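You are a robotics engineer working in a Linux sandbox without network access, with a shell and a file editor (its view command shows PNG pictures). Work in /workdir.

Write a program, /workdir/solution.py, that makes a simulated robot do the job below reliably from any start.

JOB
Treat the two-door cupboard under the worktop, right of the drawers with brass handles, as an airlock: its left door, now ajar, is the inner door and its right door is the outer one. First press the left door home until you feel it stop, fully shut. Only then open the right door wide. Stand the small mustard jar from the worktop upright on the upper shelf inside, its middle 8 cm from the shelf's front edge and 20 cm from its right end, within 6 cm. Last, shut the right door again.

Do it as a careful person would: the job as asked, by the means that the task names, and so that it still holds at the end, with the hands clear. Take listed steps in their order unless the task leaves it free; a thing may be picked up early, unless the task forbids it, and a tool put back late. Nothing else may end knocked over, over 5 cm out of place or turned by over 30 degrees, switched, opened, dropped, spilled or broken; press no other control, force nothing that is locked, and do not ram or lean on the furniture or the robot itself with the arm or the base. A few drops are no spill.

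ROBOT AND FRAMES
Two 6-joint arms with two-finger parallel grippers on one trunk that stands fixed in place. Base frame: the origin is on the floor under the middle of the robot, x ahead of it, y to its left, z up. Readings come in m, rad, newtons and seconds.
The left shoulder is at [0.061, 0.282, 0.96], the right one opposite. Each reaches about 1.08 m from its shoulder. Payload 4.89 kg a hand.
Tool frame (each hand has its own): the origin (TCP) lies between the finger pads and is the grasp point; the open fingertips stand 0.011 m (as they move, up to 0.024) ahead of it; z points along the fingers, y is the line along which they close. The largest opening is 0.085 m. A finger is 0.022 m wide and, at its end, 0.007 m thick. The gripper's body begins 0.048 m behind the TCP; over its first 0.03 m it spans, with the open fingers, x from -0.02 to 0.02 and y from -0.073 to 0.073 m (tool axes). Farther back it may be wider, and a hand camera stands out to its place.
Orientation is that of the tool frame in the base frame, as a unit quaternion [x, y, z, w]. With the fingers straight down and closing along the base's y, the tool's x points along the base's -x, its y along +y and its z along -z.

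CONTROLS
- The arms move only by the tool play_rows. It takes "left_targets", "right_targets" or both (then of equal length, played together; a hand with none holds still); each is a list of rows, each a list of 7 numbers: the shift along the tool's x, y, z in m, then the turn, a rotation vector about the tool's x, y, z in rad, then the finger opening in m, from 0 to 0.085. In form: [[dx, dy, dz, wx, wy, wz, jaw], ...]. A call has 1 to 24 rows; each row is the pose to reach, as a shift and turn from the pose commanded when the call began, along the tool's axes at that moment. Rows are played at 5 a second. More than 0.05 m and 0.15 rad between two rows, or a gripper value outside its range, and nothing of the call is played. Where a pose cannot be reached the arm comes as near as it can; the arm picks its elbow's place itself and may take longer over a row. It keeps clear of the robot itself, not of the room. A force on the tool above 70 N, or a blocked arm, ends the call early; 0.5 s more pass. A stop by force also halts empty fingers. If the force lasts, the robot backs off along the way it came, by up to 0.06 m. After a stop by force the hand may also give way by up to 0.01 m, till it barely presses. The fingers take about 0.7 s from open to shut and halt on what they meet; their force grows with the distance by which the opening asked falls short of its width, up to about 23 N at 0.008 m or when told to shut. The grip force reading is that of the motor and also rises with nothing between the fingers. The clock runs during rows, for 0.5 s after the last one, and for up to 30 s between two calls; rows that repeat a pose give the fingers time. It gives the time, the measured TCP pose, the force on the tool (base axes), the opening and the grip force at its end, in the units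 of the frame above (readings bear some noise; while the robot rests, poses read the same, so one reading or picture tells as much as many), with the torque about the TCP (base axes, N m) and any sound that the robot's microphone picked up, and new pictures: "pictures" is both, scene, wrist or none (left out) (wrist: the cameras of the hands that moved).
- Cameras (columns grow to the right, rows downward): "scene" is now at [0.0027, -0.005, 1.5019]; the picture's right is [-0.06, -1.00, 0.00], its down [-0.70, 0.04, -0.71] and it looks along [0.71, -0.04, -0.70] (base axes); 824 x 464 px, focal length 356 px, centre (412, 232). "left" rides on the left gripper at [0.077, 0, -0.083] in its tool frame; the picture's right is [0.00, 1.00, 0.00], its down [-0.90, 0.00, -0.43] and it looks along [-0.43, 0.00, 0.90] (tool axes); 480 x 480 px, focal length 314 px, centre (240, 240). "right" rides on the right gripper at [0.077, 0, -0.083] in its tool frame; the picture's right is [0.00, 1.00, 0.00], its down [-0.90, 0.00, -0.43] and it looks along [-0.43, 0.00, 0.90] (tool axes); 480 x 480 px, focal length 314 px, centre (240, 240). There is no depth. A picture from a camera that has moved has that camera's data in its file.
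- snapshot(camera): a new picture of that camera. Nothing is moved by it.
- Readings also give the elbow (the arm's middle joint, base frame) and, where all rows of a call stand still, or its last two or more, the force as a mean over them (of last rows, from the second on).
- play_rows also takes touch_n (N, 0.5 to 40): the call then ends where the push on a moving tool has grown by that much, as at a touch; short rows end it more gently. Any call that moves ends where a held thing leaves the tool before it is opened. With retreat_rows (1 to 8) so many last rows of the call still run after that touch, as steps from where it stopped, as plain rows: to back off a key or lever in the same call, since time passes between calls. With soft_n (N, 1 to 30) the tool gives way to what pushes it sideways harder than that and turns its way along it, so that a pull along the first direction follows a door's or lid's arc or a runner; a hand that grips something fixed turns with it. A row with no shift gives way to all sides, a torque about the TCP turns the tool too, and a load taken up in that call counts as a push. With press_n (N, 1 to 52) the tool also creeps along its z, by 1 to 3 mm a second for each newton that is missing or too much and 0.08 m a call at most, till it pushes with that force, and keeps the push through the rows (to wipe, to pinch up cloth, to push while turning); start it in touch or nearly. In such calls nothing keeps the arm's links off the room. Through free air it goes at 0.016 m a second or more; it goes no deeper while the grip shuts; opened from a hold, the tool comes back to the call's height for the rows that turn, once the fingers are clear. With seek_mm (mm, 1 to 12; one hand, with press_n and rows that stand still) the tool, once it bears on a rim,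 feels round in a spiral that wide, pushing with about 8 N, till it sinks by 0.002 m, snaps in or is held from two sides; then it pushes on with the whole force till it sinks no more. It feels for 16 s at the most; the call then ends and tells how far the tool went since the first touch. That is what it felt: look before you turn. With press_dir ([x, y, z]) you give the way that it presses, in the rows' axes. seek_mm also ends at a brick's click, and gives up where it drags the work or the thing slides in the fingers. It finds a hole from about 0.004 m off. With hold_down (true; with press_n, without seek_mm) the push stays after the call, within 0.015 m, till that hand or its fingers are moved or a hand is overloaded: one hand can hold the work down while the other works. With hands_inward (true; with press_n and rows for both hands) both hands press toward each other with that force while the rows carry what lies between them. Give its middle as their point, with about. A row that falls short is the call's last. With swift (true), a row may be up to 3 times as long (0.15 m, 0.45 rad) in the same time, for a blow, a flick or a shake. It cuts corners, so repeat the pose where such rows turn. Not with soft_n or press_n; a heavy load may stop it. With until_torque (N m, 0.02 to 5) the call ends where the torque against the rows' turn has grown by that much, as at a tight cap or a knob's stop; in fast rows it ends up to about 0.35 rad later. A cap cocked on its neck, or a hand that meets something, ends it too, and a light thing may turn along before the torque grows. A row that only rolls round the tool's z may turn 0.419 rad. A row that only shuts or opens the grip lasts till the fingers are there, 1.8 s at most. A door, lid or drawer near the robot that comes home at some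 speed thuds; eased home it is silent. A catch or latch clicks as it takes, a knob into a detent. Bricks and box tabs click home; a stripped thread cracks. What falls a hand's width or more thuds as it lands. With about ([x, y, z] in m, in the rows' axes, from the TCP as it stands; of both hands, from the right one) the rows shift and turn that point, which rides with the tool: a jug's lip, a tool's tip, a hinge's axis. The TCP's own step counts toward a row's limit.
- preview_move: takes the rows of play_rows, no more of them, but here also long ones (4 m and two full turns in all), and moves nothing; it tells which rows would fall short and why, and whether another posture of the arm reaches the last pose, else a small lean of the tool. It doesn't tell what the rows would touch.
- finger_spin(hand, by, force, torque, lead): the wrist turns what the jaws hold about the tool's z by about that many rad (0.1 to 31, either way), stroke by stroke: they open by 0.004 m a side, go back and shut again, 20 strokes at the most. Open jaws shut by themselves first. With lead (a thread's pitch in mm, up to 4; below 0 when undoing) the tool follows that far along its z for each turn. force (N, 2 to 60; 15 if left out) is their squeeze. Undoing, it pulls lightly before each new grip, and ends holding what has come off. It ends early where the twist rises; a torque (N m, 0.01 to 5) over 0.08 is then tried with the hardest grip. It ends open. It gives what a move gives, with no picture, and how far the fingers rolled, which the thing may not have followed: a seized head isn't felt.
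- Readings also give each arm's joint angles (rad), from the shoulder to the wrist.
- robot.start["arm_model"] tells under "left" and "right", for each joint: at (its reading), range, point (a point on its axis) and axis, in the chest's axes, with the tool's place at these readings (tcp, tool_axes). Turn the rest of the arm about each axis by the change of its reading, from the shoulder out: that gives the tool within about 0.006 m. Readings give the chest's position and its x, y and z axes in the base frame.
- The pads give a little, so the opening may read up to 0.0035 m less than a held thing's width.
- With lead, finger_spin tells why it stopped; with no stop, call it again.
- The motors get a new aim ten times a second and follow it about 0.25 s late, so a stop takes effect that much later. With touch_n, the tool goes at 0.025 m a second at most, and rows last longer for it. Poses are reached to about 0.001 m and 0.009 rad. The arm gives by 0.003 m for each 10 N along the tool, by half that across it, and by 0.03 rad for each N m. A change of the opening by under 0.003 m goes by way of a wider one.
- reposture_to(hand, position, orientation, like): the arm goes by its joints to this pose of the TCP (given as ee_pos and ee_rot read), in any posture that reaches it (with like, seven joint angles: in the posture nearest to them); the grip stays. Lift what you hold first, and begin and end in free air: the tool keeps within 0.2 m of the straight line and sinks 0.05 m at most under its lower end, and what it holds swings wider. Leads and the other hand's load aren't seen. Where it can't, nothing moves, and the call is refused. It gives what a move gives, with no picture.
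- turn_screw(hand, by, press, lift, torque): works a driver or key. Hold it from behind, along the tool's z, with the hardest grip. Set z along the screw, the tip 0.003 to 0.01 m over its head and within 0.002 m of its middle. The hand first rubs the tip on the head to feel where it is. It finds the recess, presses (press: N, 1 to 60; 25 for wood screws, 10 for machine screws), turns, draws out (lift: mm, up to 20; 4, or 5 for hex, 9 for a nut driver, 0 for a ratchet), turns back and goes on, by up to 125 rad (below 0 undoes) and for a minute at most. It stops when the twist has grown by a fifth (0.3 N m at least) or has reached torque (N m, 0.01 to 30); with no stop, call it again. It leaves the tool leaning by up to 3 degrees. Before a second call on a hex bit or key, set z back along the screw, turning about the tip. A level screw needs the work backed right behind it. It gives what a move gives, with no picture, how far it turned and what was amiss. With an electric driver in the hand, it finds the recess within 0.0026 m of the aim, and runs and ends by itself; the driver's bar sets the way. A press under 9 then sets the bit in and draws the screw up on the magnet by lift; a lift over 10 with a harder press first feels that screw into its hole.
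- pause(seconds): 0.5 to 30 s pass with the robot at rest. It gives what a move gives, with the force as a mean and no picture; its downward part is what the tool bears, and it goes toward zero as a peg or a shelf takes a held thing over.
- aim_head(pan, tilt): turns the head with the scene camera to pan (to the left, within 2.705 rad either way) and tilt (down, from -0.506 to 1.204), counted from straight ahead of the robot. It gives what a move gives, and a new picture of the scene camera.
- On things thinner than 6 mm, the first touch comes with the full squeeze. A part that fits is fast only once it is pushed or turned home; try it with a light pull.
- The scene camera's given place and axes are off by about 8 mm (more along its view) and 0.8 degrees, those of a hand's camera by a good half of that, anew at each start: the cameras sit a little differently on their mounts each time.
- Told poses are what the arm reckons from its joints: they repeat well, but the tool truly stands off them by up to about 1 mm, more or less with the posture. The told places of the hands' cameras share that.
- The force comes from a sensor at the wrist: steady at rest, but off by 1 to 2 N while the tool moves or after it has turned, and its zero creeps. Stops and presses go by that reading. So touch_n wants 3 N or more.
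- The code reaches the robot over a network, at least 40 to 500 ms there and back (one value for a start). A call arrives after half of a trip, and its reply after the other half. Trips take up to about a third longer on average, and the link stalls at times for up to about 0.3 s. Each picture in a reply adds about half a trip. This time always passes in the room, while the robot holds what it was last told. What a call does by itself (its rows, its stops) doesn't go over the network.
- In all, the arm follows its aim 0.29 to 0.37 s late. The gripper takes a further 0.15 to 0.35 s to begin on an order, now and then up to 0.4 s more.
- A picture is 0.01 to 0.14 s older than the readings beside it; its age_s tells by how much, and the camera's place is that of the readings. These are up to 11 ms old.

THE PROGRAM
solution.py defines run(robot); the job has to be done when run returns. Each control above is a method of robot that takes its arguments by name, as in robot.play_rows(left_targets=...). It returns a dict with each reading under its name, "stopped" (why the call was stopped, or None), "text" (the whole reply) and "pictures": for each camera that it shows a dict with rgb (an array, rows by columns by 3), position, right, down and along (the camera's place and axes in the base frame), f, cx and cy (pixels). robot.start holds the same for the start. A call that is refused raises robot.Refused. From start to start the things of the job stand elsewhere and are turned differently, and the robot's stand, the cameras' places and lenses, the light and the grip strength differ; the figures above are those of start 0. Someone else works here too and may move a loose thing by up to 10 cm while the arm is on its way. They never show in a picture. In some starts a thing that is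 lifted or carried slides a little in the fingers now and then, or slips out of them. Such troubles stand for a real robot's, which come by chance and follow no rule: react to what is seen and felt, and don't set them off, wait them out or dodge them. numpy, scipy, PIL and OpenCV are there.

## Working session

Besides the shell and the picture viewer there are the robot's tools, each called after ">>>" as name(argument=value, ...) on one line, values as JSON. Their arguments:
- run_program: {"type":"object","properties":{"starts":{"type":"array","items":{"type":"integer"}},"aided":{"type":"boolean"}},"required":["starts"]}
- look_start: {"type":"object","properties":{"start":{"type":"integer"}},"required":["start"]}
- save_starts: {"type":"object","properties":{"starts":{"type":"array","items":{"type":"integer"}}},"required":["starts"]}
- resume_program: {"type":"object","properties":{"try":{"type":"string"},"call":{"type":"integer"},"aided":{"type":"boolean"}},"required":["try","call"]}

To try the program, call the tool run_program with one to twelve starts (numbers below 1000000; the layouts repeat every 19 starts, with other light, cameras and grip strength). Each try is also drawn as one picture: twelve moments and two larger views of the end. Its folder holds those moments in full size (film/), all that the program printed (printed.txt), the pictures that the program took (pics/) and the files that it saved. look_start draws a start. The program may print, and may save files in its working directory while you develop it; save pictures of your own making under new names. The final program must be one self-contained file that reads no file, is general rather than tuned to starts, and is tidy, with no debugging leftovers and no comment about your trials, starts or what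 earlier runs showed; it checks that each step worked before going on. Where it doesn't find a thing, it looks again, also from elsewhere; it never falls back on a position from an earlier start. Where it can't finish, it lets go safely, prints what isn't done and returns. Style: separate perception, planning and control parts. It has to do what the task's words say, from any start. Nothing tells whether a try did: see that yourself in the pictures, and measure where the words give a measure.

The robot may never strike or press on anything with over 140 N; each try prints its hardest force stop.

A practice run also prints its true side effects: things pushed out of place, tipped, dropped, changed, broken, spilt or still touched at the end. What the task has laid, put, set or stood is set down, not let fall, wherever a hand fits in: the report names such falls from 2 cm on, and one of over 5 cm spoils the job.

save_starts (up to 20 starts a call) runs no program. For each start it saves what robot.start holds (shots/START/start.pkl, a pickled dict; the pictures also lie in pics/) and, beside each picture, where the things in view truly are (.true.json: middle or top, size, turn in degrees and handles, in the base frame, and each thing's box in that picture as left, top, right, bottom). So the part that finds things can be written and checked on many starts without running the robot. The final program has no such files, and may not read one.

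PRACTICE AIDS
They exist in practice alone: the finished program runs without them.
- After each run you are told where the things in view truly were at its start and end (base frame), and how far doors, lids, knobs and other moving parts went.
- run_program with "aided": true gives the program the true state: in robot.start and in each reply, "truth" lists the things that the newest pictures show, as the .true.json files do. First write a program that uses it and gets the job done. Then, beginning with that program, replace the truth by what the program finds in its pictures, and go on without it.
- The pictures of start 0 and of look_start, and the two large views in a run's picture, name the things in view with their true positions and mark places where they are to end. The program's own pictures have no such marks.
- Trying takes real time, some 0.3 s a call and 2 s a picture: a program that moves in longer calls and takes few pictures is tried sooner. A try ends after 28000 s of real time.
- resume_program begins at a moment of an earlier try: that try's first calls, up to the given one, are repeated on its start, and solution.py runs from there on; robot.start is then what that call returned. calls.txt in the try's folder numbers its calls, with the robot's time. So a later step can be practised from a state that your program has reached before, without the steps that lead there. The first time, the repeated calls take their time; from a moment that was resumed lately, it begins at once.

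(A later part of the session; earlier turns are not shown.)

```bash
cd /workdir/dev && cat p2_plan.py p3_ctrl.py
```

```text
# --------------------------------------------------------------------------------------
# Planning: tool paths, and the lean of the tool that keeps the whole arm clear.
# --------------------------------------------------------------------------------------

AMPLE_CLEARANCE, LEAST_CLEARANCE = 0.035, 0.005
LEAST_ELBOW_BEND = 0.2
WRIST_TO_TCP = 0.242
ROBOT_TABLE = ((-0.12, -0.57, 0.0), (0.165, 0.57, 0.8))
HEAD_MAST = ((-0.07, -0.04, 0.8), (0.01, 0.04, 1.55))

HANDLE_ANGLE, WIDE_ANGLE, HANDOVER_ANGLE, NEARLY_SHUT_ANGLE = 42.0, 98.0, 36.0, 4.0
PUSH_FROM_HINGE, EDGE_FROM_HINGE = 0.25, 0.28
TRANSIT_Z, TRANSIT_DEPTH, BRINK_DEPTH = 1.02, -0.11, 0.04
GRASP_HEIGHT, GRASP_PITCH, GRASP_RUN_UP, CARRY_LIFT = 0.048, 40.0, 0.09, 0.045


class ArmModel:
    """Kinematics of one arm from the robot's own description, and its bulk as a set of balls."""

    def __init__(self, start, side):
        model = start["arm_model"][side]
        chest, chest_axes = np.array(start["chest position"]), np.array(start["chest axes"])
        self.home = np.array(model["at"])
        self.limits = np.array(model["range"]).T
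        self.points = chest + np.array(model["point"]) @ chest_axes
        self.axes = np.array(model["axis"]) @ chest_axes
        self.tool = Pose(chest + np.array(model["tcp"]) @ chest_axes,
                         (np.array(model["tool_axes"]) @ chest_axes).T)

    def forward(self, joints):
        """The tool's pose, and a point on each joint's axis with that axis."""
        turns = Rotation.from_rotvec(self.axes * (joints - self.home)[:, None]).as_matrix()
        turn, shift, points, axes = np.eye(3), np.zeros(3), [], []
        for point, axis, step in zip(self.points, self.axes, turns):
            points.append(turn @ point + shift)
            axes.append(turn @ axis)
            shift = shift + turn @ (point - step @ point)
            turn = turn @ step
        return Pose(turn @ self.tool.position + shift, turn @ self.tool.axes), np.array(points), np.array(axes)

    def inverse(self, pose, joints):
        """Joint angles for the pose, reached smoothly from `joints`; None if out of reach."""
        for _ in range(40):
            tool, points, axes = self.forward(joints)
            twist = Rotation.from_matrix(pose.axes @ tool.axes.T).as_rotvec()
            error = np.r_[pose.position - tool.position, 0.3 * twist]
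            if np.linalg.norm(error) < 3e-4:
                return joints if joints[3] >= LEAST_ELBOW_BEND else None
            jacobian = np.vstack([np.cross(axes, tool.position - points).T, 0.3 * axes.T])
            step = jacobian.T @ np.linalg.solve(jacobian @ jacobian.T + 1e-4 * np.eye(6), error)
            joints = np.clip(joints + step * min(1.0, 0.3 / np.abs(step).max()), *self.limits)
        return None

    def bulk(self, joints):
        """Rows of x, y, z, radius for the base with the upper arm, the forearm, and the wrist."""
        tool, points, _ = self.forward(joints)
        base, shoulder, _, elbow, forearm_end, wrist_bend, _ = points
        across = (shoulder - base) / np.linalg.norm(shoulder - base)
        upper_end = elbow + across * ((shoulder - elbow) @ across)
        wrist = tool.backed(WRIST_TO_TCP).position

        def balls(*links):
            return np.vstack([np.linspace((*a, radius), (*b, radius), 10) for a, b, radius in links])

        return (balls((base - 0.16 * UP, base, 0.065), (base, shoulder + 0.02 * across, 0.062),
                      (shoulder, upper_end, 0.055)),
                balls((upper_end, elbow, 0.062), (elbow, forearm_end, 0.045)),
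                balls((forearm_end - 0.015 * across, wrist_bend, 0.043), (wrist_bend, wrist, 0.043),
                      (tool.backed(WRIST_TO_TCP + 0.02).position, tool.backed(0.09).position, 0.043)))


def box_gap(points, low, high):
    return np.linalg.norm(np.maximum(np.maximum(low - points, points - high), 0.0), axis=1)


def clearance(model, joints, cupboard):
    """The least gap between the arm (without its fingers) and the furniture or the robot."""
    upper, forearm, wrist = model.bulk(joints)
    balls = np.vstack([forearm, wrist])
    centres, local = balls[:, :3], cupboard.to_local(balls[:, :3])
    inside = DOOR_WIDTH - SIDE_WALL_THICKNESS
    furniture = [((-WORKTOP_OVERHANG, -3, WORKTOP_UNDERSIDE_Z), (1, 3, WORKTOP_Z)),
                 ((0, -3, 0), (1, -inside, WORKTOP_Z)), ((0, inside, 0), (1, 3, WORKTOP_Z)),
                 ((cupboard.shelf_setback, -3, 0), (1, 3, cupboard.shelf_z))]
    door = [((0, -DOOR_THICKNESS, DOOR_BOTTOM_Z), (DOOR_WIDTH, 0, DOOR_TOP_Z)),
            ((BAR_FROM_HINGE - BAR_THICKNESS / 2, 0, BAR_BOTTOM_Z),
             (BAR_FROM_HINGE + BAR_THICKNESS / 2, BAR_STANDOFF + BAR_THICKNESS / 2, BAR_TOP_Z))]
    gaps = [box_gap(centres, *box) for box in (ROBOT_TABLE, HEAD_MAST)]
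    gaps += [box_gap(local, *box) for box in furniture]
    for side in (LEFT, RIGHT):
        hinge, axes = cupboard.door_frame(side)
        gaps += [box_gap((centres - hinge) @ axes.T, *box) for box in door]
    own = np.linalg.norm(wrist[:, None, :3] - upper[:, :3], axis=2) - wrist[:, 3:] - upper[:, 3]
    return min((np.min(gaps, axis=0) - balls[:, 3]).min(), own.min())


def choose(model, options, key_moments, purpose):
    """The first option that leaves ample room at all its (pose, cupboard) moments, else the roomiest."""
    best, best_room = None, LEAST_CLEARANCE
    for option in options:
        joints, room = model.home, np.inf
        for pose, cupboard in key_moments(*option):
            joints = model.inverse(pose, joints)
            room = -np.inf if joints is None else min(room, clearance(model, joints, cupboard))
            if room <= best_room:
                break
        if room > best_room:
            best, best_room = option, room
        if best_room >= AMPLE_CLEARANCE:
            break
    if best is None:
        raise Setback(f"the arm has no clear way to {purpose}")
    sure('plan', (purpose, best, round(best_room, 3)))
    return best


def sweep(first, last, step=2.0):
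    """Door angles from one to the other in small steps."""
    return np.linspace(first, last, int(abs(last - first) / step) + 2)


def fingertip_lead(axes, heading):
    """How far the shut fingertips stand ahead of the TCP in the given level direction."""
    x, y, z = turn_about_z(heading)[:, 0] @ axes
    return 0.011 * abs(x) + 0.007 * abs(y) + 0.024 * z


def plan_push(model, cupboard, side):
    """A function from door angle and gap to the pose of shut fingertips before that door's face."""
    def pose(angle, gap, z, pitch, skew):
        state = cupboard.swung(side, angle)
        heading = state.door_heading(side)
        axes = tool_axes(heading + skew, pitch)
        return Pose(state.on_door(side, (PUSH_FROM_HINGE, gap + fingertip_lead(axes, heading), z)), axes)

    def key_moments(*lean):
        ajar, shut = cupboard.door_angle(side), cupboard.swung(side, 0.0)
        ready = pose(ajar, 0.04, *lean)
        return [(ready.at_height(TRANSIT_Z), cupboard), (ready.at_height(0.86), cupboard), (ready, cupboard),
                (pose(ajar / 2, 0.0, *lean), cupboard.swung(side, ajar / 2)),
                (pose(0.0, 0.0, *lean), shut), (pose(0.0, 0.08, *lean), shut)]

    options = [(z, pitch, skew) for skew in (0, 20, -20, 35) for z, pitch in ((0.75, 42), (0.71, 50), (0.68, 57))]
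    lean = choose(model, options, key_moments, "push the door")
    return lambda angle, gap=0.0: pose(angle, gap, *lean)


def plan_pull(model, cupboard):
    """A function from the right door's angle to the pose that holds its handle."""
    def pose(angle, z, pitch, skew):
        state = cupboard.swung(RIGHT, angle)
        return Pose(state.on_door(RIGHT, (BAR_FROM_HINGE, BAR_STANDOFF, z)),
                    tool_axes(state.door_heading(RIGHT) + skew, pitch))

    def key_moments(*lean):
        ready = pose(0.0, *lean).backed(0.1)
        pulled = cupboard.swung(RIGHT, HANDLE_ANGLE)
        return ([(ready.at_height(TRANSIT_Z), cupboard), (ready, cupboard)]
                + [(pose(angle, *lean), cupboard.swung(RIGHT, angle)) for angle in sweep(0, HANDLE_ANGLE, 20)]
                + [(pose(HANDLE_ANGLE, *lean).backed(0.06), pulled)])

    options = [(z, pitch, skew) for skew in (0, 10, 20) for z, pitch in ((0.748, 42), (0.738, 48), (0.752, 48))]
    lean = choose(model, options, key_moments, "pull the handle")
    return lambda angle: pose(angle, *lean)


def edge_pose(cupboard, angle):
    """Fingers straight down astride the right door's top edge, with the door at that angle."""
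    state = cupboard.swung(RIGHT, angle)
    return Pose(state.on_door(RIGHT, (EDGE_FROM_HINGE, -DOOR_THICKNESS / 2, DOOR_TOP_Z - 0.018)),
                tool_axes(state.door_heading(RIGHT) - 90.0, 90.0))


def plan_looks_at_doors(cupboard):
    """Poses from which the right hand's camera sees both handles."""
    return [Pose(cupboard.to_base((-0.2, sideways, WORKTOP_Z)), tool_axes(cupboard.yaw + 10, 55))
            for sideways in (-0.02, -0.09)]


def plan_looks_inside(cupboard, before):
    """Poses in front of the opening from which the left hand's camera sees the shelf."""
    return [Pose(before.at_height(0.82).position, tool_axes(cupboard.yaw - 5, 68)),
            before.at_height(0.62), before.at_height(0.72).tipped(10)]


def plan_close_look(model, cupboard, jar):
    """A pose from which the hand's camera looks steeply down on the jar."""
    def pose(back, height, pitch):
        return Pose(jar.place + turn_about_z(cupboard.yaw) @ (-back, 0.0, height), tool_axes(cupboard.yaw, pitch))

    options = [(0.1, 0.17, 68), (0.12, 0.15, 58), (0.13, 0.13, 50), (0.12, 0.11, 40)]
    return pose(*choose(model, options, lambda *option: [(pose(*option), cupboard)], "look at the jar"))


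def holding_pose(place, heading):
    """Fingers round the body of the jar standing at that place, from the front."""
    return Pose(place + turn_about_z(heading) @ (-0.003, 0.0, GRASP_HEIGHT), tool_axes(heading, GRASP_PITCH))


def plan_pick_up(model, cupboard, jar):
    """The way to just before the jar, the pose that holds it, and the way that lifts it upright."""
    def standing(skew):
        grasp = holding_pose(jar.place, cupboard.yaw + skew)
        return [grasp.backed(GRASP_RUN_UP)], grasp, [grasp.shifted(CARRY_LIFT * UP)]

    def lying(heading, lean):
        """The same hold, tipped over with the jar and leant about its axis; undoing that rights it."""
        def axes(share):
            roll = Rotation.from_rotvec(share * lean * jar.axis, degrees=True).as_matrix()
            return roll @ tool_axes(cupboard.yaw + share * heading, GRASP_PITCH + share * 90.0)

        grasp = Pose(jar.middle() + 0.004 * (jar.axis + UP), axes(1.0))
        lifted = grasp.at_height(jar.place[2] + GRASP_HEIGHT + CARRY_LIFT)
        retreat = cupboard.at_depth(lifted, 2 * BRINK_DEPTH).position - lifted.position
        righting = [Pose(lifted.position + (1.0 - share) * retreat, axes(share)) for share in np.linspace(1, 0, 9)]
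        return [pose.shifted(0.07 * UP) for pose in righting[::-1]] + [grasp.backed(GRASP_RUN_UP)], grasp, righting

    if jar.upright():
        ways, options = standing, product((0, -10, 10, -20, -30))
    else:
        heading = (np.degrees(np.arctan2(jar.axis[1], jar.axis[0])) - cupboard.yaw) % 360.0
        ways, options = lying, product(sorted((heading, heading - 360.0), key=abs), (0, 10, -10, 20, -20))

    def key_moments(*option):
        approach, grasp, lift = ways(*option)
        return [(pose, cupboard) for pose in (*approach, grasp, *lift)]

    return ways(*choose(model, options, key_moments, "take the jar"))


def plan_shelving(model, cupboard):
    """The poses before the opening, over the goal and on it; a far goal is met a little short."""
    def poses(short, skew):
        down = holding_pose(cupboard.goal() - short * turn_about_z(cupboard.yaw)[:, 0], cupboard.yaw + skew)
        over = down.shifted(CARRY_LIFT * UP)
        return cupboard.at_depth(over, TRANSIT_DEPTH), over, down

    def key_moments(*option):
        before, over, down = poses(*option)
        return [(pose, cupboard) for pose in (before.at_height(TRANSIT_Z), before.at_height(0.8), before,
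                                              over, down, down.shifted(-0.008 * UP))]

    options = product((0.0, 0.01, 0.02, 0.03), (10, 5, 0, -5, -10))
    return poses(*choose(model, options, key_moments, "reach the shelf"))


def way_out(cupboard, pose):
    """From wherever the hand works: out from under the worktop, then up."""
    if pose.position[2] < WORKTOP_Z and cupboard.to_local(pose.position)[0] > TRANSIT_DEPTH:
        pose = cupboard.at_depth(pose, TRANSIT_DEPTH)
    return pose, pose.at_height(max(pose.position[2], TRANSIT_Z))


def way_to_support(cupboard, pose):
    """Takes a held jar from over the floor to over the worktop; over a surface, it stays."""
    depth, z = cupboard.to_local(pose.position)[[0, 2]]
    if depth > (0.01 if z > WORKTOP_Z else cupboard.shelf_setback + JAR_RADIUS):
        return [pose]
    out, up = way_out(cupboard, pose)
    over = cupboard.at_depth(up, BRINK_DEPTH)
    return [out, up, over, over.at_height(WORKTOP_Z + GRASP_HEIGHT + CARRY_LIFT)]


# --------------------------------------------------------------------------------------
# Control: one hand's moves, grips and pictures.
# --------------------------------------------------------------------------------------

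OPEN, SHUT = 0.085, 0.0
ROWS_PER_CALL, TURN_PER_ROW = 24, 0.11


class Hand:
    def __init__(self, robot, side):
        self.robot, self.side = robot, side
        self.model = ArmModel(robot.start, side)
        self.camera_shift, self.camera_certainty = np.zeros(3), 0.3
        self._take(robot.start)
        self.jaw = min(self.opening, OPEN)

    def _take(self, reply):
        self.pose = Pose(np.array(reply[f"{self.side}_ee_pos"]),
                         Rotation.from_quat(reply[f"{self.side}_ee_rot"]).as_matrix())
        self.opening = reply[f"{self.side}_opening"]
        self.stopped = reply.get("stopped")

    def _play(self, poses, **feel):
        here = self.pose
        rows = [[*(here.axes.T @ (pose.position - here.position)).tolist(),
                 *Rotation.from_matrix(here.axes.T @ pose.axes).as_rotvec().tolist(), self.jaw] for pose in poses]
        self._take(self.robot.play_rows(**{f"{self.side}_targets": rows}, **feel))

    def move(self, way, step=0.04, **feel):
        """Goes through the poses in straight lines. Tells whether it got through unstopped."""
        poses, last = [], self.pose
        for pose in way:
            shift = pose.position - last.position
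            turn = Rotation.from_matrix(last.axes.T @ pose.axes).as_rotvec()
            count = int(max(np.linalg.norm(shift) / step, np.linalg.norm(turn) / TURN_PER_ROW)) + 1
            poses += [Pose(last.position + share * shift, last.axes @ Rotation.from_rotvec(share * turn).as_matrix())
                      for share in np.arange(1, count + 1) / count]
            last = pose
        for first in range(0, len(poses), ROWS_PER_CALL):
            self._play(poses[first:first + ROWS_PER_CALL], **feel)
            if self.stopped:
                return False
        return True

    def distance_to(self, pose):
        return np.linalg.norm(pose.position - self.pose.position)

    def travel(self, *way, jaw=None, step=0.04):
        """A move through free air, which has to arrive."""
        self.jaw = self.jaw if jaw is None else jaw
        if not self.move(way, step) or self.distance_to(way[-1]) > 0.015:
            raise Setback(f"the {self.side} hand did not arrive ({self.stopped or 'out of reach'})")

    def feel_towards(self, *way, force, step=0.005):
        """A slow move that ends at a touch, the more gently the shorter its steps. Tells whether it was stopped."""
        return not self.move(way, step, touch_n=force)

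    def set_jaw(self, jaw, **feel):
        """Opens or shuts the fingers on the spot."""
        self.jaw = jaw
        self._play([self.pose] * (6 if feel else 1), **feel)

    def holds(self, width, tolerance=0.004):
        return self.jaw == SHUT and abs(self.opening - width) < tolerance

    def look(self):
        """A picture from the hand's camera, whose place is corrected by its best sight of the open pads."""
        picture = self.robot.snapshot(camera=self.side)["pictures"][self.side]
        if self.opening > OPEN - 0.001:
            shift, certainty = sure('pad', camera_correction(View(picture), self.pose))
            if certainty > self.camera_certainty:
                self.camera_shift, self.camera_certainty = shift, certainty
        return View(picture, self.pose.axes @ self.camera_shift)
```

```bash
cd /workdir/dev && cat p4_job.py p5_dev.py p6_fault.py; cat data.py t8.py rep.py
```

```text
# --------------------------------------------------------------------------------------
# The job: its steps in their order, each one checked, and tried again after a setback.
# --------------------------------------------------------------------------------------

REST = {"left": Pose(np.array([0.44, 0.48, 1.12]), tool_axes(-20, 65)),
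        "right": Pose(np.array([0.44, -0.27, 1.12]), tool_axes(30, 65))}
VIEWPOINTS = ((0.15, 0.8, (0.0, 0.0, 0.0)), (0.3, 0.7, (0.08, -0.12, 0.04)), (0.0, 0.9, (0.08, 0.1, 0.04)))
SHUT_ANGLE_SEEN, SHUT_DEPTH_FELT, GOAL_SEEN = 8.0, 0.022, 0.75 * GOAL_TOLERANCE
JAR_GRIP = 2 * JAR_RADIUS - 0.002


class Job:
    def __init__(self, robot):
        self.robot = robot
        self.left, self.right = Hand(robot, "left"), Hand(robot, "right")
        self.cupboard = None
        self.jar_left_worktop = False

    # Looking round

    def overviews(self, *hands):
        """Pictures from the head and these hands, each time from another place."""
        for pan, tilt, shift in VIEWPOINTS:
            for hand in hands:
                hand.travel(REST[hand.side].shifted(shift), jaw=OPEN)
            self.robot.aim_head(pan=pan, tilt=tilt)
            yield [View(self.robot.snapshot(camera="scene")["pictures"]["scene"])] + [hand.look() for hand in hands]

    def views_inside(self):
        """Pictures of the open cupboard from the left hand, each time from another height."""
        before, _, _ = plan_shelving(self.left.model, self.cupboard)
        self.left.travel(before.at_height(TRANSIT_Z), jaw=OPEN)
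        for pose in plan_looks_inside(self.cupboard, before):
            self.left.travel(pose)
            yield self.left.look()

    def survey(self):
        for views in self.overviews(self.left, self.right):
            self.cupboard = find_cupboard(views)
            if self.cupboard is not None:
                return
        raise Setback("no pair of doors with the left one ajar is in sight")

    def review_door(self, side):
        """Takes the door's angle from new pictures."""
        angle = find_door_angle(next(self.overviews(self.left, self.right)), self.cupboard, side)
        self.cupboard = self.cupboard.swung(side, angle if angle > SHUT_ANGLE_SEEN else 0.0)

    def measure_shelf(self):
        views = []
        for view in self.views_inside():
            views.append(view)
            measured = find_shelf(views, self.cupboard) if len(views) > 1 else None
            if measured is not None:
                self.cupboard = measured
                self.withdraw(self.left)
                return
        raise Setback("its front edge is not in sight")

    def locate_jar(self):
        """The jar: sighted from afar, then confirmed from close by."""
        if self.jar_left_worktop:
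            for view in self.views_inside():
                jar = self.look_closely(view, shelf_places(self.cupboard), STANDING)
                if jar is not None:
                    return jar
            self.withdraw(self.left)
        for axes in (STANDING, LYING):
            for views in self.overviews(self.left):
                for view in views:
                    jar = self.look_closely(view, worktop_places(self.cupboard), axes)
                    if jar is not None:
                        return jar
        raise Setback("the jar is nowhere to be seen")

    def look_closely(self, view, places, axes):
        """A jar sighted in that view as seen from just above it, following it if it is moved; or None."""
        jar = find_jar(view, places, axes)
        for _ in range(3):
            if jar is None:
                break
            sighting = jar
            self.left.travel(plan_close_look(self.left.model, self.cupboard, sighting), jaw=OPEN)
            jar = find_jar(self.left.look(), places_around(sighting.place), axes)
            if jar is not None and np.linalg.norm(jar.place - sighting.place) < 0.04:
                return jar
        return None

    # The doors

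    def press_home(self, hand, side):
        """Pushes the door shut with the fingertips until they feel it stop."""
        cupboard, ajar = self.cupboard, self.cupboard.door_angle(side)
        pose = plan_push(hand.model, cupboard, side)
        ready = pose(ajar, gap=0.04)
        hand.travel(ready.at_height(TRANSIT_Z), ready, jaw=SHUT)
        stopped = (hand.feel_towards(*map(pose, sweep(ajar, min(ajar, NEARLY_SHUT_ANGLE), 5)), force=12, step=0.02)
                   or hand.feel_towards(pose(0.0), pose(0.0, gap=-0.035), force=12, step=0.0015))
        depth = cupboard.to_local(hand.pose.position)[0] + fingertip_lead(hand.pose.axes, cupboard.yaw)
        self.withdraw(hand, backing=0.07)
        if not stopped or sure('depth', depth) < -SHUT_DEPTH_FELT:
            self.review_door(side)
            raise Setback("the door was not felt to stop at its frame")
        self.cupboard = cupboard.swung(side, 0.0).moved(depth, 0.0)

    def shut_left_door(self):
        self.press_home(self.left, LEFT)
        self.left.travel(REST["left"], jaw=OPEN)
        for pose in plan_looks_at_doors(self.cupboard):
            self.right.travel(pose, jaw=OPEN)
            sharpened = sharpen_cupboard([self.right.look()], self.cupboard)
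            if sharpened is not None:
                self.cupboard = sharpened
                return
        self.review_door(LEFT)
        raise Setback("the doors are not seen to be shut")

    def pull_handle(self):
        """Opens the right door by its handle, far enough to be taken by its top edge."""
        hand, ajar = self.right, self.cupboard.right_angle
        pose = plan_pull(hand.model, self.cupboard)
        ready = pose(ajar).backed(0.1)
        hand.travel(ready.at_height(hand.pose.position[2]), ready, pose(ajar).backed(0.04), jaw=0.055)
        hand.feel_towards(pose(ajar), force=8)
        hand.set_jaw(SHUT, soft_n=4)
        if hand.holds(BAR_THICKNESS):
            hand.move(map(pose, sweep(ajar, HANDLE_ANGLE)), soft_n=8)
        pulled = hand.holds(BAR_THICKNESS) and hand.distance_to(pose(HANDLE_ANGLE)) < 0.03
        hand.set_jaw(0.05)
        self.withdraw(hand, backing=0.06)
        if not pulled:
            self.review_door(RIGHT)
            raise Setback("the door did not come along with its handle")
        self.cupboard = self.cupboard.swung(RIGHT, HANDLE_ANGLE)

    def swing_by_edge(self, target):
        """Guides the right door by its top edge to that angle; a pinch at the end shows that it came."""
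        hand, cupboard = self.right, self.cupboard
        astride = edge_pose(cupboard, cupboard.right_angle)
        hand.travel(astride.at_height(TRANSIT_Z), astride.shifted(0.05 * UP), jaw=OPEN)
        swung = False
        if not hand.feel_towards(astride, force=6):
            hand.set_jaw(0.03)
            hand.move([edge_pose(cupboard, angle) for angle in sweep(cupboard.right_angle, target, 3)], soft_n=10)
            hand.set_jaw(SHUT, soft_n=4)
            swung = hand.holds(DOOR_THICKNESS) and hand.distance_to(edge_pose(cupboard, target)) < 0.03
            hand.set_jaw(0.05)
        self.withdraw(hand)
        if not swung:
            self.review_door(RIGHT)
            raise Setback("the door did not come along with its top edge")
        self.cupboard = cupboard.swung(RIGHT, target)

    def open_right_door(self):
        if self.cupboard.right_angle < HANDOVER_ANGLE:
            self.pull_handle()
        self.swing_by_edge(WIDE_ANGLE)

    def shut_right_door(self):
        if self.cupboard.right_angle > HANDLE_ANGLE:
            self.swing_by_edge(HANDOVER_ANGLE)
        self.press_home(self.right, RIGHT)
        self.review_door(RIGHT)
        if self.cupboard.right_angle > 0.0:
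            raise Setback("the door is not seen to be shut")

    # The jar

    def pick_up(self, jar):
        hand = self.left
        approach, grasp, lift = plan_pick_up(hand.model, self.cupboard, jar)
        hand.travel(*approach, jaw=OPEN)
        seen = find_jar(hand.look(), places_around(jar.place), [jar.axis])
        shift = np.inf * UP if seen is None else seen.place - jar.place
        if np.linalg.norm(shift) > 0.03 or abs(shift @ grasp.axes[:, 1]) > 0.008:
            raise Setback("the jar is no longer where it was seen")
        if hand.feel_towards(grasp, force=5):
            raise Setback("the fingers met something on their way round the jar")
        hand.set_jaw(SHUT)
        self.check_grip()
        hand.travel(*lift, step=0.02)
        self.check_grip()

    def check_grip(self):
        if not self.left.holds(JAR_GRIP):
            raise Setback("the jar is not held by its body")

    def set_down(self):
        """Lowers the held jar until it is felt to stand, and lets go."""
        hand = self.left
        if not hand.feel_towards(hand.pose.shifted(-(CARRY_LIFT + 0.02) * UP), force=4, step=0.003):
            raise Setback("the jar was not felt to come down on anything")
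        hand.set_jaw(OPEN)

    def at_goal(self, jar):
        return jar is not None and np.linalg.norm(jar.place - self.cupboard.goal()) < GOAL_SEEN

    def shelve_jar(self):
        hand, cupboard = self.left, self.cupboard
        before, over, down = plan_shelving(hand.model, cupboard)
        jar = self.locate_jar()
        if not self.at_goal(jar):
            self.pick_up(jar)
            if hand.pose.position[2] > WORKTOP_Z:
                outside = before.at_height(hand.pose.position[2])
                hand.travel(*[cupboard.at_depth(pose, BRINK_DEPTH) for pose in (hand.pose, outside)], step=0.03)
                self.check_grip()
                self.jar_left_worktop = True
                hand.travel(outside, before, over)
            else:
                hand.travel(over, step=0.02)
            self.set_down()
            hand.travel(down.backed(GRASP_RUN_UP), step=0.02)
            if not self.at_goal(find_jar(hand.look(), shelf_places(cupboard))):
                raise Setback("the jar is not seen standing at its place")
        self.withdraw(hand)
        hand.travel(REST["left"])

    # Getting clear

    def withdraw(self, hand, backing=0.0):
        backed = hand.pose.backed(backing)
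        hand.travel(backed, *way_out(self.cupboard, backed))

    def let_go(self):
        """After a setback: stands a held jar on the nearest surface, and takes both hands clear."""
        if self.cupboard is None:
            return
        if self.left.jaw == SHUT and self.left.opening > LID_RADIUS:
            self.left.travel(*way_to_support(self.cupboard, self.left.pose), step=0.03)
            self.set_down()
        for hand in (self.left, self.right):
            if hand.pose.position[2] < TRANSIT_Z - 0.01:
                hand.set_jaw(OPEN)
                self.withdraw(hand, backing=0.07)


def run(robot):
    job = Job(robot)
    steps = [("find the cupboard", job.survey, 2),
             ("press the left door home", job.shut_left_door, 3),
             ("open the right door wide", job.open_right_door, 3),
             ("find the upper shelf", job.measure_shelf, 2),
             ("stand the jar on the shelf", job.shelve_jar, 6),
             ("shut the right door", job.shut_right_door, 3)]

    def attempt(name, action):
        try:
            action()
        except (Setback, robot.Refused) as setback:
            print(f"Trying to {name}: {setback}.")
            return False
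        return True

    for done, (name, step, tries) in enumerate(steps):
        while not attempt(name, step):
            tries -= 1
            clear = any(attempt("get clear", job.let_go) for _ in range(2))
            if tries == 0 or not clear:
                print("Not done:", "; ".join(name for name, _, _ in steps[done:]) + ".")
                return
    print("Done: the jar stands on the upper shelf and both doors are shut.")


import builtins
def log(*a):
    with open('log.txt','a') as f: builtins.print(*a,file=f)
def print(*a):
    log('PRINT',*a); builtins.print(*[str(x)[:160] for x in a])
def sure(what,value):
    log('    #',what,value); return value
_take0=Hand._take
def _take1(self,r):
    _take0(self,r)
    log('  ',self.side[0],r.get('time'),self.pose.position.round(4),'F',r[self.side+'_force'],'o',self.opening,'g',r[self.side+'_grasp_force'],r.get('heard',''),(self.stopped or '')[:130])
    if self.stopped: log('    TEXT',r['text'][:700].replace(chr(10),' | '))
Hand._take=_take1
for _n in ('survey','shut_left_door','open_right_door','measure_shelf','shelve_jar','shut_right_door','let_go'):
    def _w(f,n):
        def g(self,*a,**k):
            log('STEP',n,self.cupboard); return f(self,*a,**k)
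        return g
    setattr(Job,_n,_w(getattr(Job,_n),_n))

KEYS={20: [0.6358, 0.3972, 1.1264], 21: [0.5026, 0.2474, 1.1503], 22: [0.5544, 0.288, 1.1079], 23: [0.5701, 0.4511, 1.1724], 24: [0.5746, 0.3787, 1.1565], 25: [0.5969, 0.2856, 1.1625], 26: [0.6532, 0.3352, 1.0927], 28: [0.5689, 0.3525, 1.1652], 29: [0.6112, 0.3343, 1.1653], 30: [0.535, 0.3694, 1.1543], 31: [0.5088, 0.2352, 1.1401], 32: [0.5587, 0.3038, 1.1272]}

FAULTS={20:'lift',21:'move',22:'shelf',23:'moved',24:'handle',25:'gap',26:'edge',28:'lid',29:'move',30:'move',31:'shelf',32:'push'}
_run=run
def run(robot):
    n=min(KEYS,key=lambda k:np.linalg.norm(np.array(KEYS[k])-robot.start['left_ee_pos']));fault=FAULTS[n];log('FAULT',n,fault)
    state={'on':True,'held':0}
    class R:
        Refused=robot.Refused;start=robot.start
        def __getattr__(s,k): return getattr(robot,k)
        def snapshot(s,camera):
            r=robot.snapshot(camera=camera)
            for t in r.get('truth',[]):
                if t['name']=='mustard jar': log('    TRUE',camera,t['centre'],t['tilt'])
            return r
        def play_rows(s,**k):
            rows=k.get('left_targets')
            if rows and state['held'] and state['on']:
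                c=state['held'];state['held']+=1
                span={'lift':(1,len(rows)-1),'move':(2,3),'shelf':(3,len(rows)-2)}.get(fault)
                if span and span[0]==c:
                    state['on']=False
                    if fault=='shelf': rows[-1]=list(rows[-2]);rows+=[list(rows[-1]) for _ in range(3)]
                    if fault=='lift': rows+=[list(rows[-1]) for _ in range(3)]
                    for r in rows[span[1]:span[1]+3]: r[6]=0.07
                if fault=='gap' and c==3:
                    state['on']=False;k['left_targets']=rows[:-4]
            r=robot.play_rows(**k)
            if rows and not state['held'] and rows[-1][6]==0 and r['left_opening']>0.04: state['held']=1
            return r
    def once(name,wrap):
        f=getattr(Job,name)
        def g(self,*a):
            if state['on']:
                state['on']=False;return wrap(f,self,*a)
            return f(self,*a)
        setattr(Job,name,g)
    if fault=='moved': once('pick_up',lambda f,s,foot:f(s,foot+[0.02,0.05,0]))
    if fault=='lid':
        def w(f,s,foot):
            global GRASP_HEIGHT
            GRASP_HEIGHT+=0.04
            try: f(s,foot)
            finally: GRASP_HEIGHT-=0.04
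        once('pick_up',w)
    if fault=='handle':
        def w(f,s):
            global BAR_FROM_HINGE
            BAR_FROM_HINGE-=0.06
            try: f(s)
            finally: BAR_FROM_HINGE+=0.06
        once('pull_handle',w)
    if fault=='edge':
        def w(f,s,t):
            s.cupboard=s.cupboard.swung(RIGHT,68.0);f(s,t)
        once('swing_by_edge',w)
    if fault=='push':
        def w(f,s,h,side):
            c=s.cupboard;s.cupboard=c.moved(-0.07,0)
            try: f(s,h,side)
            except Setback:
                s.cupboard=c;s.review_door(side);raise
        once('press_home',w)
    _run(R())
import glob,json,cv2,numpy as np,pickle,os
exec(open('/workdir/dev/p0_head.py').read().replace('@dataclass','@dataclass'))
exec(open('/workdir/dev/p1_see.py').read())
def pic(f,corr=None):
    p=json.load(open(f[:-4]+'.json'));p['rgb']=cv2.imread(f)[...,::-1];v=View(p);v.name=f;v.rgb=p['rgb']
    if corr is not None and 'scene' not in f: v.position=v.position+tool(v).axes@corr[f.split('_')[-1][:-4]]
    return v
def stand(i):
    for t in json.load(open(f'/workdir/shots/{i%19}/pics/000_scene.true.json'))['things']:
        if t['name'].startswith('right crock'): return t['pivot'][0],t['pivot'][1]+0.3985
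def aided(run):
    log=json.load(open(run+'/truth_log.json'));fs=sorted(glob.glob(run+'/pics/*.png'))[4:]
    assert len(fs)==len(log)
    return fs,[{t['name']:t for t in l['truth']} for l in log]
RUNS=sorted(glob.glob('/workdir/runs/00[56]_start*'))
def num(r): return int(r.split('start')[-1])
def draw(v,segs,k=1):
    im=cv2.resize(v.rgb[...,::-1].astype(np.uint8),None,fx=k,fy=k,interpolation=cv2.INTER_CUBIC)
    for s in segs:
        for p in v.project(np.linspace(s[0],s[1],12)):
            if abs(p).max()<3000: cv2.circle(im,tuple(np.round((p+.5)*k-.5).astype(int)),1,(0,255,0),-1)
    return im

def tool(v):
    a=np.radians(25.5);C=np.array([[0,1,0],[-np.cos(a),0,-np.sin(a)],[-np.sin(a),0,np.cos(a)]]);R=v.axes.T@C
    return Pose(v.position-R@np.array([0.077,0,-0.0833]),R)
from data import *
import time
def sure(w,v):
    if w=='jar': print('   ',v)
    return v
exec(open('p2_plan.py').read())
fs=sorted(glob.glob('/workdir/runs/009_start21/pics/*.png'));X,Y=stand(21);c=Cupboard(X,Y,0,0,98,0.037,0.52)
for i in (16,17,20,21,23,24,18):
    t=time.time();find_jar(pic(fs[i]),worktop_places(c),LYING)
print(time.time()-t)
m=ArmModel(pickle.load(open('/workdir/shots/2/start.pkl','rb')),'left')
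def sure(w,v):
    global last;last=v;return v
for x,y in ((0.75,0.2),(0.8,0.0),(0.85,0.2),(0.9,0.1),(0.95,0.2),(1.0,0.2)):
    o=[]
    for h in range(-180,180,30):
        try: plan_pick_up(m,c,Jar(np.array([x,y,0.9]),turn_about_z(h)[:,0]));o.append('%d:%d,%d'%(h,*last[1]))
        except Setback: o.append('%d:--'%h)
    print(x,y,*o)
import sys,re,glob,json,cv2,numpy as np
def stand(i):
    for t in json.load(open(f'/workdir/shots/{i%19}/pics/000_scene.true.json'))['things']:
        if t['name'].startswith('right crock'): return t['pivot'][0],t['pivot'][1]+0.3985
def vec(s): return np.array([float(x) for x in re.findall(r'-?\d+\.?\d*(?:e-?\d+)?',s)])
runs=sorted(sum([glob.glob(f'/workdir/runs/{a}_start*') for a in sys.argv[1:]],[]),key=lambda r:(r.split('/')[-1][:3],int(r.split('start')[-1])))
tiles=[]
for r in runs:
    n=int(r.split('start')[-1]);X,Y=stand(n);goal=np.array([X+0.117,Y-0.3985+0.219]);o=''
    try:
        L=open(r+'/log.txt').read().split('\n')
        rows=[(vec(re.search(r'\[.*?\]',l).group()),float(re.search(r' o (\S+)',l).group(1)),l) for l in L if l.startswith('   l ')]
        held=[x for x in rows if 0.04<x[1]<0.07]
        last=held[-1];cup=[l for l in L if l.startswith('STEP shut_right')]
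        o+='set %s z%.0f o %.1f-%.1f '%((1000*(last[0][:2]+[0.003,0]-goal)).round(),1000*(last[0][2]-0.568),1000*min(h[1] for h in held),1000*max(h[1] for h in held))
        c=vec(re.sub('np.float64','',[l for l in L if l.startswith('STEP shelve')][0]))
        o+='cup %.0f %.0f yaw %.1f shelf %.0f %.0f '%(1000*(c[0]-X),1000*(c[1]-Y),c[2],1000*c[5],1000*c[6])
        for k in ('pads','cupboard','doors','shelf'): o+='%s %.2f '%(k[0],min(float(l.split()[-1]) for l in L if l.startswith('    # '+k+' ')))
        J=[vec(re.sub(r'np.float\d+','',l)) for l in L if l.startswith('    # jar')]
        o+='jar '+' '.join('%.2f/%.2f'%tuple(j[3:5]) for j in J[:3]+J[-1:])+' d%.0f,%.0f'%(1000*np.linalg.norm(J[0][:2]-J[1][:2]),1000*np.linalg.norm(J[2][:2]-J[1][:2]))+' seen %s'%(1000*(J[-1][:2]-goal)).round()
        o+=' setbacks %d'%sum('PRINT Trying' in l for l in L)
    except Exception as e: o+=' ERR %r'%e
    print(n,n%19,o)
    fs=[f for f in sorted(glob.glob(r+'/pics/*_left.json')) if json.load(open(f))['position'][2]<0.7]
    if fs:
        im=cv2.resize(cv2.imread(fs[-1][:-5]+'.png'),(240,240),interpolation=cv2.INTER_AREA);cv2.putText(im,str(n),(4,18),0,0.6,(0,255,0),2);tiles.append(im)
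while len(tiles)%6: tiles.append(np.zeros((240,240,3),np.uint8))
cv2.imwrite('/workdir/dev/sheet.png',np.vstack([np.hstack(tiles[i:i+6]) for i in range(0,len(tiles),6)]))
```

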